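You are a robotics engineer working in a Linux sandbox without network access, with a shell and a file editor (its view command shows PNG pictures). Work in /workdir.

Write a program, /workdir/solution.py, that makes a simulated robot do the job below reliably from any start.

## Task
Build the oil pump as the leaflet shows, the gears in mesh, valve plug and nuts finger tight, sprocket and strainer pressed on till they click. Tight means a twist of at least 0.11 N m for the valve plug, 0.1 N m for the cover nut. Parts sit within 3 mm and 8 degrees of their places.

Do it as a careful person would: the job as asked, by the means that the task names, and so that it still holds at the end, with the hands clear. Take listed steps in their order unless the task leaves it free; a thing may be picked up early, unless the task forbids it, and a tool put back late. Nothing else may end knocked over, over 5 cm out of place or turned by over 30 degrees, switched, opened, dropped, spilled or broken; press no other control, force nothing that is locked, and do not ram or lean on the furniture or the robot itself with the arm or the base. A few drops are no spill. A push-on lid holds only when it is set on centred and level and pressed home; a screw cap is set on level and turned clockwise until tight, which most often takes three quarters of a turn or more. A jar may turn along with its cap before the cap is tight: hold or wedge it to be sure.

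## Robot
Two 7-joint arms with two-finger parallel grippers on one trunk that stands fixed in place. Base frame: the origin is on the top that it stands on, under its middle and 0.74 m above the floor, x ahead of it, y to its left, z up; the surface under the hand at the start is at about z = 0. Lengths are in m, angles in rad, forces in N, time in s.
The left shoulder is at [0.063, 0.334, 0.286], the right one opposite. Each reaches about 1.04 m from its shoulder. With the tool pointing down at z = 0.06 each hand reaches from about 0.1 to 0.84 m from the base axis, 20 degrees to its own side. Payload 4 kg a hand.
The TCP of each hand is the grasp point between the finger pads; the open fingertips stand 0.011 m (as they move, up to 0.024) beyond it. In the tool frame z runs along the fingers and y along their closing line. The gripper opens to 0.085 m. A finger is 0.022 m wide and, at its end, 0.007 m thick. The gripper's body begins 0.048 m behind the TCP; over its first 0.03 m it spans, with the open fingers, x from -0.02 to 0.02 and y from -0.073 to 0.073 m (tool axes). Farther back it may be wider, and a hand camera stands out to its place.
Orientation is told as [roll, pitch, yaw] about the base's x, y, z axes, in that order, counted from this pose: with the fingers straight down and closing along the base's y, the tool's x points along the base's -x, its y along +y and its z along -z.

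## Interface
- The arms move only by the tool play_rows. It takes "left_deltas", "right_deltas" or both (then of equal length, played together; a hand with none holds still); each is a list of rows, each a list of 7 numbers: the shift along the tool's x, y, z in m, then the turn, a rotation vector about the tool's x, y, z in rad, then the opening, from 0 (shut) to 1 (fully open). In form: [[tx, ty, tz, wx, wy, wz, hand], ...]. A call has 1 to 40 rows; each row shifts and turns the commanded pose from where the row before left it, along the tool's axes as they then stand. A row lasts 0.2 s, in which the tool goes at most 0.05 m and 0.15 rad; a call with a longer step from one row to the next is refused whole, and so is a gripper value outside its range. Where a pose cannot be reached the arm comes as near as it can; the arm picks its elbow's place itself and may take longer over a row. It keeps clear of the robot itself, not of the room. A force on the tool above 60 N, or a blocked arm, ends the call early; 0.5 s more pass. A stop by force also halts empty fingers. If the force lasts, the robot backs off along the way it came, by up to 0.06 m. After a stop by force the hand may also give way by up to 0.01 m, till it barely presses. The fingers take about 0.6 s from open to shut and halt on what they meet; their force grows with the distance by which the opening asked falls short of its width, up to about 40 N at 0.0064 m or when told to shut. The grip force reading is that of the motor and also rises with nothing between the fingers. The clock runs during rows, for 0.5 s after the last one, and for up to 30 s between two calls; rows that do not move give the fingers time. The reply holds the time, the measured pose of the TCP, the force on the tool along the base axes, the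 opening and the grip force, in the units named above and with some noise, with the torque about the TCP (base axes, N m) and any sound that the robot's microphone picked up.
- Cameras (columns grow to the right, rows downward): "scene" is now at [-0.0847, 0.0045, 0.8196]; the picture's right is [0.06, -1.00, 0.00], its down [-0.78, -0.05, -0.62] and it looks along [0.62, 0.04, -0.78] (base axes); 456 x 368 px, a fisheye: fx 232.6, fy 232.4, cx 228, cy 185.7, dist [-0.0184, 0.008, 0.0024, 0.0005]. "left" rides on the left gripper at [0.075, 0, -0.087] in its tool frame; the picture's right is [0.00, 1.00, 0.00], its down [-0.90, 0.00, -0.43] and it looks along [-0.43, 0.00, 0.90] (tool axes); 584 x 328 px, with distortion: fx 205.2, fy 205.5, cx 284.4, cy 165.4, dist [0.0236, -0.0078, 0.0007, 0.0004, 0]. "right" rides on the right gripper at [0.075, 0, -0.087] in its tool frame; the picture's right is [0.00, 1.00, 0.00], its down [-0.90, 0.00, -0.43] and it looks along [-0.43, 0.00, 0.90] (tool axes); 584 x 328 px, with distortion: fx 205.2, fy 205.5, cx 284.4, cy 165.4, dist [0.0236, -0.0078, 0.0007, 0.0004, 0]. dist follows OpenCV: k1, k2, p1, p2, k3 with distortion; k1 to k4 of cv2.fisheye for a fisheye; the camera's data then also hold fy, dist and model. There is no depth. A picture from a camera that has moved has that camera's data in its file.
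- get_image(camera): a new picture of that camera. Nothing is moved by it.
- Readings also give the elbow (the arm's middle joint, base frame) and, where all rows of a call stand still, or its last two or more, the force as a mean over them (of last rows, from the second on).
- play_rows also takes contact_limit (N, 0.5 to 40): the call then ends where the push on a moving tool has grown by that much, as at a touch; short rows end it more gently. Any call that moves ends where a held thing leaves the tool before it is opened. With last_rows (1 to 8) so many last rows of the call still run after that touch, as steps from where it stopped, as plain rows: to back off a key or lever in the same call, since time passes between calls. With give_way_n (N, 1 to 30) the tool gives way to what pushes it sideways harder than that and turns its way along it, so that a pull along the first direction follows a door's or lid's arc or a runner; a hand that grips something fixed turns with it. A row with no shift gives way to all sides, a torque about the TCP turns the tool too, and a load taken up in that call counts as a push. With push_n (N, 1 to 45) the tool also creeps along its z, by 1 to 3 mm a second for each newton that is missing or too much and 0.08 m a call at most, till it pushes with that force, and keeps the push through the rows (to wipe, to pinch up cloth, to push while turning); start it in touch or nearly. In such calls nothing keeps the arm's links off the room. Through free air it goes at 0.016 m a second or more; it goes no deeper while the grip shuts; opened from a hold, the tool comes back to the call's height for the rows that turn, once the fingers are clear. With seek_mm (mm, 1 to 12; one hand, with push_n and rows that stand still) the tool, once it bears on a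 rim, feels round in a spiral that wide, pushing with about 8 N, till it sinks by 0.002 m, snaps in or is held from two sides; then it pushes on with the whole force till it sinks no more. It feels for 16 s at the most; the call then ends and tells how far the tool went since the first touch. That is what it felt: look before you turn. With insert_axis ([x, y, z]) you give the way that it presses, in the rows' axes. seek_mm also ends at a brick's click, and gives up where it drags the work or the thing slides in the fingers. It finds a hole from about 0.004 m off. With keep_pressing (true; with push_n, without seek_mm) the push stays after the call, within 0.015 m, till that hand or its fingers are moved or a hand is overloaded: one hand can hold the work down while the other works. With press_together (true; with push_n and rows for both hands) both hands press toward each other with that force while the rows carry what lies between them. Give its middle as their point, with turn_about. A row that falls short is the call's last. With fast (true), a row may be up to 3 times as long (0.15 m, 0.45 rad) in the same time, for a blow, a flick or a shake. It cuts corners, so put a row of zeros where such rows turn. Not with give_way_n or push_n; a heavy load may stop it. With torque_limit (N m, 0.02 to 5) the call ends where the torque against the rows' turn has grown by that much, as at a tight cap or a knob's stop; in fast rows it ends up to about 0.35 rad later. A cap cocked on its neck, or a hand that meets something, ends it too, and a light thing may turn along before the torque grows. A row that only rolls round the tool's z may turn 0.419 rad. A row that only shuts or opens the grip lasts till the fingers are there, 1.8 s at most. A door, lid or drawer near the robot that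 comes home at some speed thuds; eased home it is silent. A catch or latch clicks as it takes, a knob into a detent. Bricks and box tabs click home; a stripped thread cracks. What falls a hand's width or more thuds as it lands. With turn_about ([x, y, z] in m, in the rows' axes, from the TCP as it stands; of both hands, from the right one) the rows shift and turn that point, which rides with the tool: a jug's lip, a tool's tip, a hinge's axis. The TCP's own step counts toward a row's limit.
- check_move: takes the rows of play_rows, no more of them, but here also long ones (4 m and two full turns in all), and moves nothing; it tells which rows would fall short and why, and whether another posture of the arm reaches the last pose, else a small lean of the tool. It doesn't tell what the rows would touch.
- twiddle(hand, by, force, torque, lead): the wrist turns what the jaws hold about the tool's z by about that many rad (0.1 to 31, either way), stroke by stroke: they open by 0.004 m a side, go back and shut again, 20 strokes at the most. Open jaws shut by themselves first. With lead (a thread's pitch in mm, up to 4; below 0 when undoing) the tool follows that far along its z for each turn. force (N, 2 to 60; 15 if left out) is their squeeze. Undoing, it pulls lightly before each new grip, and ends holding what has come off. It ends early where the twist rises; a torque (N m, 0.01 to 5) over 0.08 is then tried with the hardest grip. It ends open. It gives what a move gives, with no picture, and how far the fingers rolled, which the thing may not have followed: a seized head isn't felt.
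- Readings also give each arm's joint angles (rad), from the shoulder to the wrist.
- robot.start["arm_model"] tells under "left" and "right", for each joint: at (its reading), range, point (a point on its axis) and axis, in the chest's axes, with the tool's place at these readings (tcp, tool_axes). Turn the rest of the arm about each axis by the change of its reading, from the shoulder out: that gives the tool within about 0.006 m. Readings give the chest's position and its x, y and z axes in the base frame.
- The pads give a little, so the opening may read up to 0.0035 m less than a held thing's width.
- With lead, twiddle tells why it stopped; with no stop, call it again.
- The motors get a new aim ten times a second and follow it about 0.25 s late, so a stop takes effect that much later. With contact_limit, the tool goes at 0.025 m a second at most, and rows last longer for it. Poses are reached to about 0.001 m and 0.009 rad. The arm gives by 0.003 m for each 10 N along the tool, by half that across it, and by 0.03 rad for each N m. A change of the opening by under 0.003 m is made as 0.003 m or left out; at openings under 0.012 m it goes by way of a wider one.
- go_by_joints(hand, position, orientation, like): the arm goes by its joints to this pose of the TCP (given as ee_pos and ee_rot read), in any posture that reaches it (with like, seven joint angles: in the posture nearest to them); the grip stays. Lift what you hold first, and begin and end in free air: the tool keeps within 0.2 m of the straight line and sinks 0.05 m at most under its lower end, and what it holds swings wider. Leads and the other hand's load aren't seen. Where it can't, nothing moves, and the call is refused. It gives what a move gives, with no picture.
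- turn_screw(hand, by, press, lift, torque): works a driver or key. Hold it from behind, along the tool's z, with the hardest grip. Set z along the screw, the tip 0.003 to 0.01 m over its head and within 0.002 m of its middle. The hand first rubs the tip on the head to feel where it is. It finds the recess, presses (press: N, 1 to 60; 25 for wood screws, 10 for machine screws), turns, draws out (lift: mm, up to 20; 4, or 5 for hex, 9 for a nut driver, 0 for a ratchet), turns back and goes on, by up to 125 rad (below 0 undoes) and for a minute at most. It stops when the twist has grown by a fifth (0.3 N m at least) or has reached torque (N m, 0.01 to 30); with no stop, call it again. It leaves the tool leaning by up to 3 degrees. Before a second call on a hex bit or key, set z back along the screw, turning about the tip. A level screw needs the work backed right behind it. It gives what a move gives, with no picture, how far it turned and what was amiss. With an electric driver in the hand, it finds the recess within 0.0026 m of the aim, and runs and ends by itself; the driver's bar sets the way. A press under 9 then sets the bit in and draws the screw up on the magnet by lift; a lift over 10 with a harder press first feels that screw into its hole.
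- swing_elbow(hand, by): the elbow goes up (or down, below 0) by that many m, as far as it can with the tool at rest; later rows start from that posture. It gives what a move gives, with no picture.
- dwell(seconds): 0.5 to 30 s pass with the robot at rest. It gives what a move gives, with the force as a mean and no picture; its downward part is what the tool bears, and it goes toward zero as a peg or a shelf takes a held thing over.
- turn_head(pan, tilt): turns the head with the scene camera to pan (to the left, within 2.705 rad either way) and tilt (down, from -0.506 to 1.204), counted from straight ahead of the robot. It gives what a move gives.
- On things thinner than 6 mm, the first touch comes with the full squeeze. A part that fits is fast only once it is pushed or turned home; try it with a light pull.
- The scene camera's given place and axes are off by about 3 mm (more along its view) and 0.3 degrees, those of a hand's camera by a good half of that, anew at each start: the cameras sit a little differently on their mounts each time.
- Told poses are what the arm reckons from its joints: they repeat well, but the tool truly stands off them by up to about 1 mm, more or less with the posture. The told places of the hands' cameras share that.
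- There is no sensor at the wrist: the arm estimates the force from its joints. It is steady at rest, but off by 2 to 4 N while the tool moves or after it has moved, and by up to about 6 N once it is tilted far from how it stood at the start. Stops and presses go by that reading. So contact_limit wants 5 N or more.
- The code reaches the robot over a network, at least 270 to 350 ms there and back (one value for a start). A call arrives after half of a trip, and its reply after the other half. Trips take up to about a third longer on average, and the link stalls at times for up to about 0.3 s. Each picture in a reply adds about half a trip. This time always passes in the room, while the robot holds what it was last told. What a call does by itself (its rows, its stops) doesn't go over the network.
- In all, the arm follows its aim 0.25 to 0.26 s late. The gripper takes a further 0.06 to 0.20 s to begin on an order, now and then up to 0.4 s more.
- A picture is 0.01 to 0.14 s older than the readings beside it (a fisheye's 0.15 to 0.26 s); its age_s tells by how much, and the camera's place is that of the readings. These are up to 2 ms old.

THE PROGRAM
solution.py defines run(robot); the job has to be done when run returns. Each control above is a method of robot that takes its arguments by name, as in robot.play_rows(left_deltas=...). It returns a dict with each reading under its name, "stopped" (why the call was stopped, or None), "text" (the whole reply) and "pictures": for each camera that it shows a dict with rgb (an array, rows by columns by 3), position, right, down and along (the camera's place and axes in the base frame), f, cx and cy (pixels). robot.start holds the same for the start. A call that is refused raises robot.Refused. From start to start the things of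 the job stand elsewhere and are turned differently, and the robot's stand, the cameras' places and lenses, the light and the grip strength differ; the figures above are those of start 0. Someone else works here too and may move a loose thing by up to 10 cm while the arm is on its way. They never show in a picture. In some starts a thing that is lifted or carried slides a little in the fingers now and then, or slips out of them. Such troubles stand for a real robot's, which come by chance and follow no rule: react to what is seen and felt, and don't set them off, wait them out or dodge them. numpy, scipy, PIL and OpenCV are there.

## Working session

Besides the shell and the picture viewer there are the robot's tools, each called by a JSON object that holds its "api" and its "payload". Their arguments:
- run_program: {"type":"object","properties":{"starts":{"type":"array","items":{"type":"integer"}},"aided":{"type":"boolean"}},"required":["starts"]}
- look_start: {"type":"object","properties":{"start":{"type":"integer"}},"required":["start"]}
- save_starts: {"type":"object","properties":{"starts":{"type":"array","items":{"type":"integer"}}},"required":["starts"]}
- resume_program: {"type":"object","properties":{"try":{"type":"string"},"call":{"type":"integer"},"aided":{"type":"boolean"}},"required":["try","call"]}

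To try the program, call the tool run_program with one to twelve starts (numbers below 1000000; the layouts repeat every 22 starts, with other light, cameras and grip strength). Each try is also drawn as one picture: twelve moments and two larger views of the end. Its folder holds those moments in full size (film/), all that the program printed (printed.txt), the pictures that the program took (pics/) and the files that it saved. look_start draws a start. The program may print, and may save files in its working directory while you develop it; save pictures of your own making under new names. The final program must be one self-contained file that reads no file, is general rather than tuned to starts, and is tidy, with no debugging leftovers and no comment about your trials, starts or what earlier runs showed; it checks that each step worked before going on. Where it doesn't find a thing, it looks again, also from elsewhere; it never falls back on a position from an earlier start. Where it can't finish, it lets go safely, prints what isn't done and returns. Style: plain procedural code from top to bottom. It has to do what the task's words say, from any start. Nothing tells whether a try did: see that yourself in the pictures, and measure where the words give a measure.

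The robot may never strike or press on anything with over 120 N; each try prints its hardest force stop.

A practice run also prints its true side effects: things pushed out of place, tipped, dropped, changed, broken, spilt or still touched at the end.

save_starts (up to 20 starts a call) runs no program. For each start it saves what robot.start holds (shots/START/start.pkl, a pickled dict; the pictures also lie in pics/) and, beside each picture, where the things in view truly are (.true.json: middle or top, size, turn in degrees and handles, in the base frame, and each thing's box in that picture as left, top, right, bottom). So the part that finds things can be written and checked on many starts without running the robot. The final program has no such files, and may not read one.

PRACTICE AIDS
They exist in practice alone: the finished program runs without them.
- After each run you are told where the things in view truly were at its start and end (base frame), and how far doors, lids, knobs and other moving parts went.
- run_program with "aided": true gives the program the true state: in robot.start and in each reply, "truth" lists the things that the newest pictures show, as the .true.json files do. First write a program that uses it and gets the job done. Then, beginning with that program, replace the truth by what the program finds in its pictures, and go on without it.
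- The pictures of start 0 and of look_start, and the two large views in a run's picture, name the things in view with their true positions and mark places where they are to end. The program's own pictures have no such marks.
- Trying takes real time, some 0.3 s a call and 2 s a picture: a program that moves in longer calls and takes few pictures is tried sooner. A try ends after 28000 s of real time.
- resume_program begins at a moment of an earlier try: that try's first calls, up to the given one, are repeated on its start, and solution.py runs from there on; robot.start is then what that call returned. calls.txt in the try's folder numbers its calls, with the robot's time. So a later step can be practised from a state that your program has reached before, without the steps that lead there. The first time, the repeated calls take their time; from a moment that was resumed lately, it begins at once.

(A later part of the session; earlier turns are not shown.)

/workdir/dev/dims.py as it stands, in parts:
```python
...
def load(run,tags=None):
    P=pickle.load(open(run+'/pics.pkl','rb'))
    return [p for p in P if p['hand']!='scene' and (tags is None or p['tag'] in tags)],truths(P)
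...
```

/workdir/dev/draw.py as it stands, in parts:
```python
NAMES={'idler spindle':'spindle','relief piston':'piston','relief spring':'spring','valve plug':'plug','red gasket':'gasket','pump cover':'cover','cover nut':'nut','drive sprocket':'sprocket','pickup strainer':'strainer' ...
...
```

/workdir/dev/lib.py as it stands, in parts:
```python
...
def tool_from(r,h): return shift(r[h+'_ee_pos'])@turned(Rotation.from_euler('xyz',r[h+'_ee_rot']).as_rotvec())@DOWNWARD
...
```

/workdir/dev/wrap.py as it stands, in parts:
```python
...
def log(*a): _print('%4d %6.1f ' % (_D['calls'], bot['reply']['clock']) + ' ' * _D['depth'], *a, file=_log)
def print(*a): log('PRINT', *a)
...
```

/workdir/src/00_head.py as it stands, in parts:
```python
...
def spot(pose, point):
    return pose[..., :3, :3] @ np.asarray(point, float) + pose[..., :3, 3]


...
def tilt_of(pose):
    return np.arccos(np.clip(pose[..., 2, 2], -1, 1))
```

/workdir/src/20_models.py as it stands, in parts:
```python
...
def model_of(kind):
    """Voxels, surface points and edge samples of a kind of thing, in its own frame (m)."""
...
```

{"api": "run_program", "payload": {"starts": [132,133,134,135,136,137,138,139,140,141,142], "aided": true}}

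```text
start 132: the program ran to its end; ended at 1949 s after 620 calls; force stops 0; side effects: none; picture: runs/033_start132/film.png
truly, at the start (base frame, m): idler spindle middle [0.46, -0.141, 0.023], turned -27.0 degrees; idler gear middle [0.213, -0.214, 0.018], turned -143.0 degrees; drive gear middle [0.33, 0.155, 0.037], turned -58.0 degrees; relief spring middle [0.308, -0.083, 0.022], turned -104.0 degrees; red gasket middle [0.372, 0.053, 0.017], turned -90.0 degrees; pump cover middle [0.4, -0.314, 0.026], turned -160.0 degrees; valve plug middle [0.34, -0.464, 0.011], turned -31.0 degrees; cover nut middle [0.442, -0.213, 0.005], turned 97.0 degrees; cover nut middle [0.311, -0.28, 0.015], turned -165.0 degrees; drive sprocket middle [0.23, -0.313, 0.019], turned -107.0 degrees; pickup strainer middle [0.373, 0.248, 0.016], turned -12.0 degrees; cover rest middle [0.379, -0.361, 0.008], turned -57.0 degrees; valve block middle [0.257, -0.423, 0.012], turned -85.0 degrees; leaflet middle [0.616, -0.167, 0.133], turned -90.0 degrees; gasket rest middle [0.372, 0.053, 0.008], turned -90.0 degrees; gear block middle [0.257, 0.103, 0.008], turned -90.0 degrees
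truly, at the end (base frame, m): red gasket middle [0.287, -0.162, 0.053], turned -90.0 degrees; pump cover middle [0.287, -0.162, 0.064], turned -90.0 degrees; valve plug middle [0.287, -0.244, 0.069], turned 15.0 degrees; cover nut middle [0.258, -0.124, 0.068], turned -156.0 degrees; cover nut middle [0.258, -0.2, 0.068], turned -69.0 degrees; cover nut middle [0.316, -0.124, 0.068], turned 126.0 degrees; cover nut middle [0.316, -0.2, 0.068], turned -6.0 degrees; drive sprocket middle [0.287, -0.146, 0.084], turned -156.0 degrees; pickup strainer middle [0.287, -0.07, 0.057], turned -2.0 degrees
clock 1949 cpu 131 calls 620 placed 14 setbacks 1

start 133: the program ran to its end; ended at 2035 s after 669 calls; force stops 0; side effects: none; picture: runs/033_start133/film.png
truly, at the start (base frame, m): idler spindle middle [0.332, 0.274, 0.023], turned 4.0 degrees; drive gear middle [0.405, 0.302, 0.037], turned 11.0 degrees; relief piston middle [0.164, -0.217, 0.007], turned 171.0 degrees; relief spring middle [0.267, -0.058, 0.012], turned -153.0 degrees; red gasket middle [0.309, 0.414, 0.017], turned -74.0 degrees; pump cover middle [0.34, 0.186, 0.016], turned 97.0 degrees; valve plug middle [0.438, 0.0, 0.011], turned -95.0 degrees; cover nut middle [0.41, 0.117, 0.005], turned 162.0 degrees; cover nut middle [0.271, -0.12, 0.005], turned -16.0 degrees; drive sprocket middle [0.106, 0.033, 0.01], turned 35.0 degrees; pickup strainer middle [0.445, 0.504, 0.016], turned -128.0 degrees; cover rest middle [0.329, -0.027, 0.008], turned -90.0 degrees; leaflet middle [0.573, 0.153, 0.133], turned -93.0 degrees; valve block middle [0.195, -0.083, 0.012], turned -90.0 degrees; gasket rest middle [0.309, 0.414, 0.008], turned -74.0 degrees; gear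 block middle [0.207, 0.453, 0.008], turned -90.0 degrees
truly, at the end (base frame, m): red gasket middle [0.237, 0.188, 0.053], turned 90.0 degrees; pump cover middle [0.237, 0.188, 0.064], turned -90.0 degrees; valve plug middle [0.237, 0.106, 0.069], turned -135.0 degrees; cover nut middle [0.208, 0.15, 0.068], turned -6.0 degrees; cover nut middle [0.208, 0.226, 0.068], turned 52.0 degrees; cover nut middle [0.266, 0.226, 0.068], turned -158.0 degrees; cover nut middle [0.266, 0.15, 0.068], turned -159.0 degrees; drive sprocket middle [0.237, 0.203, 0.084], turned 37.0 degrees; pickup strainer middle [0.237, 0.28, 0.057], turned -153.0 degrees
clock 2035 cpu 128 calls 669 placed 14 setbacks 2

start 134: the program ran to its end; ended at 2595 s after 919 calls; force stops 0; side effects: none; picture: runs/033_start134/film.png
truly, at the start (base frame, m): idler spindle middle [0.352, 0.145, 0.023], turned -55.0 degrees; idler gear middle [0.299, 0.29, 0.018], turned 138.0 degrees; drive gear middle [0.276, 0.578, 0.037], turned 117.0 degrees; red gasket middle [0.303, 0.331, 0.025], turned -89.0 degrees; pump cover middle [0.321, -0.179, 0.02], turned -45.0 degrees; drive sprocket middle [0.25, -0.058, 0.016], turned 84.0 degrees; pickup strainer middle [0.006, 0.428, 0.016], turned -126.0 degrees; leaflet middle [0.492, 0.13, 0.133], turned -93.0 degrees; gasket rest middle [0.3, 0.348, 0.008], turned -86.0 degrees; cover rest middle [0.292, -0.09, 0.008], turned -122.0 degrees; gear block middle [0.157, 0.403, 0.008], turned -90.0 degrees
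truly, at the end (base frame, m): red gasket middle [0.187, 0.138, 0.053], turned -90.0 degrees; pump cover middle [0.187, 0.138, 0.064], turned -90.0 degrees; valve plug middle [0.187, 0.056, 0.069], turned 75.0 degrees; cover nut middle [0.158, 0.1, 0.068], turned 174.0 degrees; cover nut middle [0.216, 0.1, 0.068], turned 142.0 degrees; cover nut middle [0.158, 0.176, 0.068], turned 172.0 degrees; cover nut middle [0.216, 0.176, 0.068], turned -24.0 degrees; drive sprocket middle [0.187, 0.153, 0.084], turned 76.0 degrees; pickup strainer middle [0.187, 0.23, 0.057], turned -165.0 degrees
clock 2595 cpu 188 calls 919 placed 14 setbacks 2

start 135: the program ran to its end; ended at 1759 s after 557 calls; force stops 0; side effects: none; picture: runs/033_start135/film.png
truly, at the start (base frame, m): idler gear middle [0.15, 0.107, 0.012], turned 107.0 degrees; drive gear middle [0.181, 0.016, 0.037], turned 117.0 degrees; red gasket middle [0.394, 0.078, 0.017], turned -83.0 degrees; pump cover middle [0.401, -0.214, 0.011], turned -4.0 degrees; valve plug middle [0.414, -0.061, 0.011], turned 50.0 degrees; cover nut middle [0.353, -0.377, 0.01], turned -140.0 degrees; cover nut middle [0.422, -0.567, 0.005], turned 150.0 degrees; cover nut middle [0.409, -0.299, 0.005], turned 163.0 degrees; cover nut middle [0.373, -0.287, 0.005], turned 173.0 degrees; drive sprocket middle [0.383, -0.498, 0.01], turned 162.0 degrees; pickup strainer middle [0.475, 0.208, 0.016], turned -96.0 degrees; leaflet middle [0.61, -0.081, 0.133], turned -86.0 degrees; cover rest middle [0.374, -0.389, 0.008], turned -99.0 degrees; gasket rest middle [0.394, 0.078, 0.008], turned -83.0 degrees; valve block middle [0.262, -0.427, 0.012], turned -90.0 degrees; gear block middle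 [0.257, 0.103, 0.008], turned -90.0 degrees
truly, at the end (base frame, m): red gasket middle [0.287, -0.162, 0.053], turned -90.0 degrees; pump cover middle [0.287, -0.162, 0.064], turned -90.0 degrees; valve plug middle [0.287, -0.244, 0.069], turned 15.0 degrees; cover nut middle [0.258, -0.2, 0.068], turned 114.0 degrees; cover nut middle [0.316, -0.2, 0.068], turned 20.0 degrees; cover nut middle [0.316, -0.124, 0.068], turned 22.0 degrees; cover nut middle [0.258, -0.124, 0.068], turned 65.0 degrees; drive sprocket middle [0.287, -0.146, 0.084], turned -142.0 degrees; pickup strainer middle [0.287, -0.07, 0.057], turned -23.0 degrees
clock 1759 cpu 117 calls 557 placed 14 setbacks 0

start 136: the program ran to its end; ended at 1760 s after 545 calls; force stops 0; side effects: none; picture: runs/033_start136/film.png
truly, at the start (base frame, m): idler gear middle [0.435, 0.133, 0.012], turned -106.0 degrees; drive gear middle [0.346, 0.253, 0.037], turned 64.0 degrees; relief piston middle [0.393, -0.2, 0.012], turned -30.0 degrees; red gasket middle [0.366, 0.034, 0.017], turned -95.0 degrees; pump cover middle [0.376, -0.39, 0.027], turned -85.0 degrees; cover nut middle [0.344, -0.472, 0.005], turned 30.0 degrees; cover nut middle [0.493, -0.362, 0.005], turned 147.0 degrees; cover nut middle [0.435, -0.262, 0.005], turned -61.0 degrees; drive sprocket middle [0.26, -0.469, 0.022], turned -113.0 degrees; pickup strainer middle [0.453, -0.167, 0.016], turned 151.0 degrees; leaflet middle [0.63, -0.141, 0.133], turned -90.0 degrees; gasket rest middle [0.366, 0.034, 0.008], turned -95.0 degrees; cover rest middle [0.376, -0.39, 0.008], turned -85.0 degrees; valve block middle [0.252, -0.459, 0.012], turned -91.0 degrees; gear block middle [0.257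, 0.103, 0.008], turned -90.0 degrees
truly, at the end (base frame, m): red gasket middle [0.287, -0.162, 0.053], turned -90.0 degrees; pump cover middle [0.287, -0.162, 0.064], turned -90.0 degrees; cover nut middle [0.316, -0.124, 0.068], turned -96.0 degrees; cover nut middle [0.258, -0.124, 0.068], turned 23.0 degrees; drive sprocket middle [0.287, -0.147, 0.084], turned -23.0 degrees; pickup strainer middle [0.287, -0.07, 0.057], turned -155.0 degrees
clock 1760 cpu 112 calls 545 placed 14 setbacks 2

start 137: the program ran to its end; ended at 1927 s after 630 calls; force stops 0; side effects: none; picture: runs/033_start137/film.png
truly, at the start (base frame, m): idler gear middle [0.338, 0.186, 0.012], turned -84.0 degrees; drive gear middle [0.414, -0.119, 0.037], turned 151.0 degrees; relief piston middle [0.484, -0.401, 0.012], turned 55.0 degrees; red gasket middle [0.428, 0.073, 0.017], turned -120.0 degrees; pump cover middle [0.444, -0.267, 0.011], turned 112.0 degrees; cover nut middle [0.285, -0.322, 0.005], turned 84.0 degrees; cover nut middle [0.533, -0.343, 0.005], turned 131.0 degrees; cover nut middle [0.277, -0.396, 0.017], turned -49.0 degrees; cover nut middle [0.362, -0.277, 0.005], turned -173.0 degrees; drive sprocket middle [0.317, -0.531, 0.013], turned -59.0 degrees; pickup strainer middle [0.136, -0.076, 0.016], turned 83.0 degrees; leaflet middle [0.63, -0.081, 0.133], turned -90.0 degrees; valve block middle [0.263, -0.464, 0.012], turned -94.0 degrees; gasket rest middle [0.428, 0.073, 0.008], turned -120.0 degrees; cover rest middle [0.379, -0.377, 0.008], turned -90.0 degrees; gear block middle [0.257, 0.103, 0.008], turned -90.0 degrees
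truly, at the end (base frame, m): pump cover middle [0.287, -0.162, 0.064], turned -90.0 degrees; cover nut middle [0.258, -0.124, 0.068], turned -69.0 degrees; cover nut middle [0.258, -0.2, 0.068], turned 173.0 degrees; cover nut middle [0.316, -0.124, 0.068], turned 38.0 degrees; drive sprocket middle [0.287, -0.147, 0.084], turned -15.0 degrees; pickup strainer middle [0.287, -0.07, 0.057], turned 2.0 degrees
clock 1927 cpu 120 calls 630 placed 14 setbacks 0

start 138: the program ran to its end; ended at 2048 s after 682 calls; force stops 0; side effects: none; picture: runs/033_start138/film.png
truly, at the start (base frame, m): idler gear middle [0.364, -0.034, 0.017], turned -13.0 degrees; drive gear middle [0.247, -0.018, 0.037], turned -125.0 degrees; relief piston middle [0.274, -0.603, 0.012], turned -70.0 degrees; relief spring middle [0.397, -0.263, 0.012], turned 68.0 degrees; red gasket middle [0.37, 0.076, 0.017], turned -94.0 degrees; pump cover middle [0.412, -0.492, 0.011], turned -63.0 degrees; cover nut middle [0.337, -0.123, 0.015], turned 82.0 degrees; cover nut middle [0.455, -0.362, 0.005], turned -19.0 degrees; cover nut middle [0.319, -0.439, 0.008], turned 88.0 degrees; pickup strainer middle [0.176, 0.217, 0.016], turned 168.0 degrees; valve block middle [0.272, -0.437, 0.012], turned -91.0 degrees; cover rest middle [0.379, -0.377, 0.008], turned -90.0 degrees; leaflet middle [0.606, -0.141, 0.133], turned -93.0 degrees; gasket rest middle [0.37, 0.076, 0.008], turned -94.0 degrees
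truly, at the end (base frame, m): pump cover middle [0.286, -0.162, 0.064], turned -90.0 degrees; cover nut middle [0.258, -0.124, 0.068], turned -155.0 degrees; cover nut middle [0.316, -0.124, 0.068], turned -67.0 degrees; cover nut middle [0.258, -0.2, 0.068], turned -8.0 degrees; drive sprocket middle [0.287, -0.147, 0.084], turned 28.0 degrees; pickup strainer middle [0.287, -0.07, 0.057], turned -164.0 degrees
clock 2048 cpu 127 calls 682 placed 14 setbacks 2

start 139: the program ran to its end; ended at 1891 s after 587 calls; force stops 0; side effects: none; picture: runs/033_start139/film.png
truly, at the start (base frame, m): idler gear middle [0.253, 0.312, 0.012], turned -152.0 degrees; drive gear middle [0.099, 0.134, 0.037], turned -133.0 degrees; relief piston middle [0.354, -0.4, 0.012], turned 50.0 degrees; relief spring middle [0.246, -0.22, 0.022], turned 0.0 degrees; red gasket middle [0.34, 0.122, 0.017], turned -105.0 degrees; pump cover middle [0.32, -0.202, 0.02], turned -103.0 degrees; valve plug middle [0.439, -0.412, 0.011], turned 149.0 degrees; cover nut middle [0.309, -0.489, 0.005], turned -162.0 degrees; cover nut middle [0.421, -0.176, 0.005], turned -67.0 degrees; drive sprocket middle [0.214, -0.413, 0.022], turned -2.0 degrees; pickup strainer middle [0.377, -0.026, 0.016], turned 49.0 degrees; leaflet middle [0.557, -0.05, 0.133], turned -93.0 degrees; gasket rest middle [0.34, 0.122, 0.008], turned -105.0 degrees; cover rest middle [0.329, -0.327, 0.008], turned -90.0 degrees; valve block middle [0.181, -0.421, 0.012], turned -103.0 degrees
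truly, at the end (base frame, m): pump cover middle [0.237, -0.112, 0.064], turned -90.0 degrees; valve plug middle [0.237, -0.194, 0.069], turned 165.0 degrees; cover nut middle [0.266, -0.074, 0.068], turned 140.0 degrees; cover nut middle [0.208, -0.074, 0.068], turned 80.0 degrees; cover nut middle [0.208, -0.15, 0.068], turned -97.0 degrees; cover nut middle [0.266, -0.15, 0.068], turned -142.0 degrees; drive sprocket middle [0.237, -0.096, 0.084], turned 29.0 degrees; pickup strainer middle [0.237, -0.02, 0.057], turned -1.0 degrees
clock 1891 cpu 123 calls 587 placed 14 setbacks 1

start 140: the program ran to its end; ended at 1913 s after 602 calls; force stops 0; side effects: none; picture: runs/033_start140/film.png
truly, at the start (base frame, m): idler spindle middle [0.392, -0.188, 0.023], turned 55.0 degrees; idler gear middle [0.196, -0.184, 0.012], turned -149.0 degrees; drive gear middle [0.281, -0.028, 0.03], turned 138.0 degrees; relief piston middle [0.478, -0.372, 0.012], turned -179.0 degrees; red gasket middle [0.396, 0.081, 0.017], turned -82.0 degrees; pump cover middle [0.394, -0.073, 0.011], turned -95.0 degrees; valve plug middle [0.397, -0.462, 0.011], turned 52.0 degrees; cover nut middle [0.297, -0.28, 0.015], turned 69.0 degrees; cover nut middle [0.425, -0.54, 0.005], turned 142.0 degrees; drive sprocket middle [0.377, -0.331, 0.01], turned -44.0 degrees; pickup strainer middle [0.181, 0.191, 0.016], turned -88.0 degrees; cover rest middle [0.394, -0.394, 0.008], turned -85.0 degrees; leaflet middle [0.61, -0.138, 0.133], turned -91.0 degrees; valve block middle [0.262, -0.427, 0.012], turned -90.0 degrees; gasket rest middle [0.396, 0.081, 0.008], turned -82.0 degrees; gear block middle [0.257, 0.106, 0.008], turned -90.0 degrees
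truly, at the end (base frame, m): pump cover middle [0.287, -0.162, 0.064], turned -90.0 degrees; cover nut middle [0.258, -0.2, 0.068], turned -125.0 degrees; cover nut middle [0.316, -0.124, 0.068], turned -113.0 degrees; cover nut middle [0.258, -0.124, 0.068], turned 21.0 degrees; drive sprocket middle [0.287, -0.146, 0.084], turned -30.0 degrees; pickup strainer middle [0.287, -0.07, 0.057], turned 53.0 degrees
clock 1913 cpu 114 calls 602 placed 14 setbacks 0

start 141: the program ran to its end; ended at 2022 s after 663 calls; force stops 0; side effects: none; picture: runs/033_start141/film.png
truly, at the start (base frame, m): idler spindle middle [0.321, -0.298, 0.023], turned 141.0 degrees; idler gear middle [0.2, -0.067, 0.012], turned -94.0 degrees; drive gear middle [0.076, 0.067, 0.037], turned -122.0 degrees; relief piston middle [0.469, -0.469, 0.012], turned -101.0 degrees; relief spring middle [0.463, -0.203, 0.012], turned -130.0 degrees; red gasket middle [0.386, 0.053, 0.017], turned -93.0 degrees; pump cover middle [0.365, -0.072, 0.02], turned -177.0 degrees; cover nut middle [0.423, -0.151, 0.005], turned -136.0 degrees; cover nut middle [0.365, -0.447, 0.005], turned 165.0 degrees; cover nut middle [0.45, -0.29, 0.005], turned 160.0 degrees; cover nut middle [0.393, -0.25, 0.005], turned 71.0 degrees; drive sprocket middle [0.306, -0.494, 0.02], turned 17.0 degrees; pickup strainer middle [0.416, 0.218, 0.016], turned -177.0 degrees; leaflet middle [0.611, -0.13, 0.133], turned -88.0 degrees; cover rest middle [0.379, -0.377, 0.008], turned -90.0 degrees; valve block middle [0.262, -0.427, 0.012], turned -90.0 degrees
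truly, at the end (base frame, m): drive gear middle [0.287, -0.147, 0.054], turned -108.0 degrees; red gasket middle [0.287, -0.162, 0.053], turned -91.0 degrees; pump cover middle [0.287, -0.162, 0.064], turned -90.0 degrees; valve plug middle [0.287, -0.244, 0.069], turned -135.0 degrees; cover nut middle [0.258, -0.124, 0.068], turned 50.0 degrees; cover nut middle [0.316, -0.124, 0.068], turned 22.0 degrees; cover nut middle [0.316, -0.2, 0.068], turned -129.0 degrees; drive sprocket middle [0.287, -0.146, 0.084], turned 66.0 degrees; pickup strainer middle [0.287, -0.07, 0.057], turned 22.0 degrees
clock 2022 cpu 115 calls 663 placed 14 setbacks 2

start 142: the program ran to its end; ended at 1902 s after 630 calls; force stops 0; side effects: none; picture: runs/033_start142/film.png
truly, at the start (base frame, m): idler gear middle [0.175, 0.103, 0.012], turned 155.0 degrees; drive gear middle [0.399, -0.078, 0.037], turned -15.0 degrees; relief piston middle [0.389, -0.289, 0.012], turned -48.0 degrees; relief spring middle [0.467, -0.281, 0.012], turned -178.0 degrees; red gasket middle [0.43, 0.058, 0.017], turned -75.0 degrees; pump cover middle [0.44, -0.423, 0.022], turned 121.0 degrees; valve plug middle [0.342, -0.297, 0.011], turned 76.0 degrees; cover nut middle [0.397, -0.138, 0.005], turned 81.0 degrees; cover nut middle [0.494, -0.24, 0.005], turned 90.0 degrees; drive sprocket middle [0.17, -0.301, 0.01], turned -59.0 degrees; pickup strainer middle [0.159, -0.049, 0.016], turned -19.0 degrees; cover rest middle [0.381, -0.385, 0.008], turned -106.0 degrees; leaflet middle [0.631, -0.162, 0.133], turned -90.0 degrees; valve block middle [0.262, -0.427, 0.012], turned -90.0 degrees; gasket rest middle [0.43, 0.058, 0.008], turned -75.0 degrees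; gear block middle [0.257, 0.103, 0.008], turned -90.0 degrees
truly, at the end (base frame, m): pump cover middle [0.287, -0.162, 0.064], turned -91.0 degrees; cover nut middle [0.258, -0.2, 0.068], turned 36.0 degrees; cover nut middle [0.258, -0.124, 0.068], turned -55.0 degrees; cover nut middle [0.316, -0.124, 0.068], turned 155.0 degrees; drive sprocket middle [0.287, -0.146, 0.084], turned -67.0 degrees; pickup strainer middle [0.287, -0.07, 0.057], turned 48.0 degrees
clock 1902 cpu 117 calls 630 placed 14 setbacks 2
```

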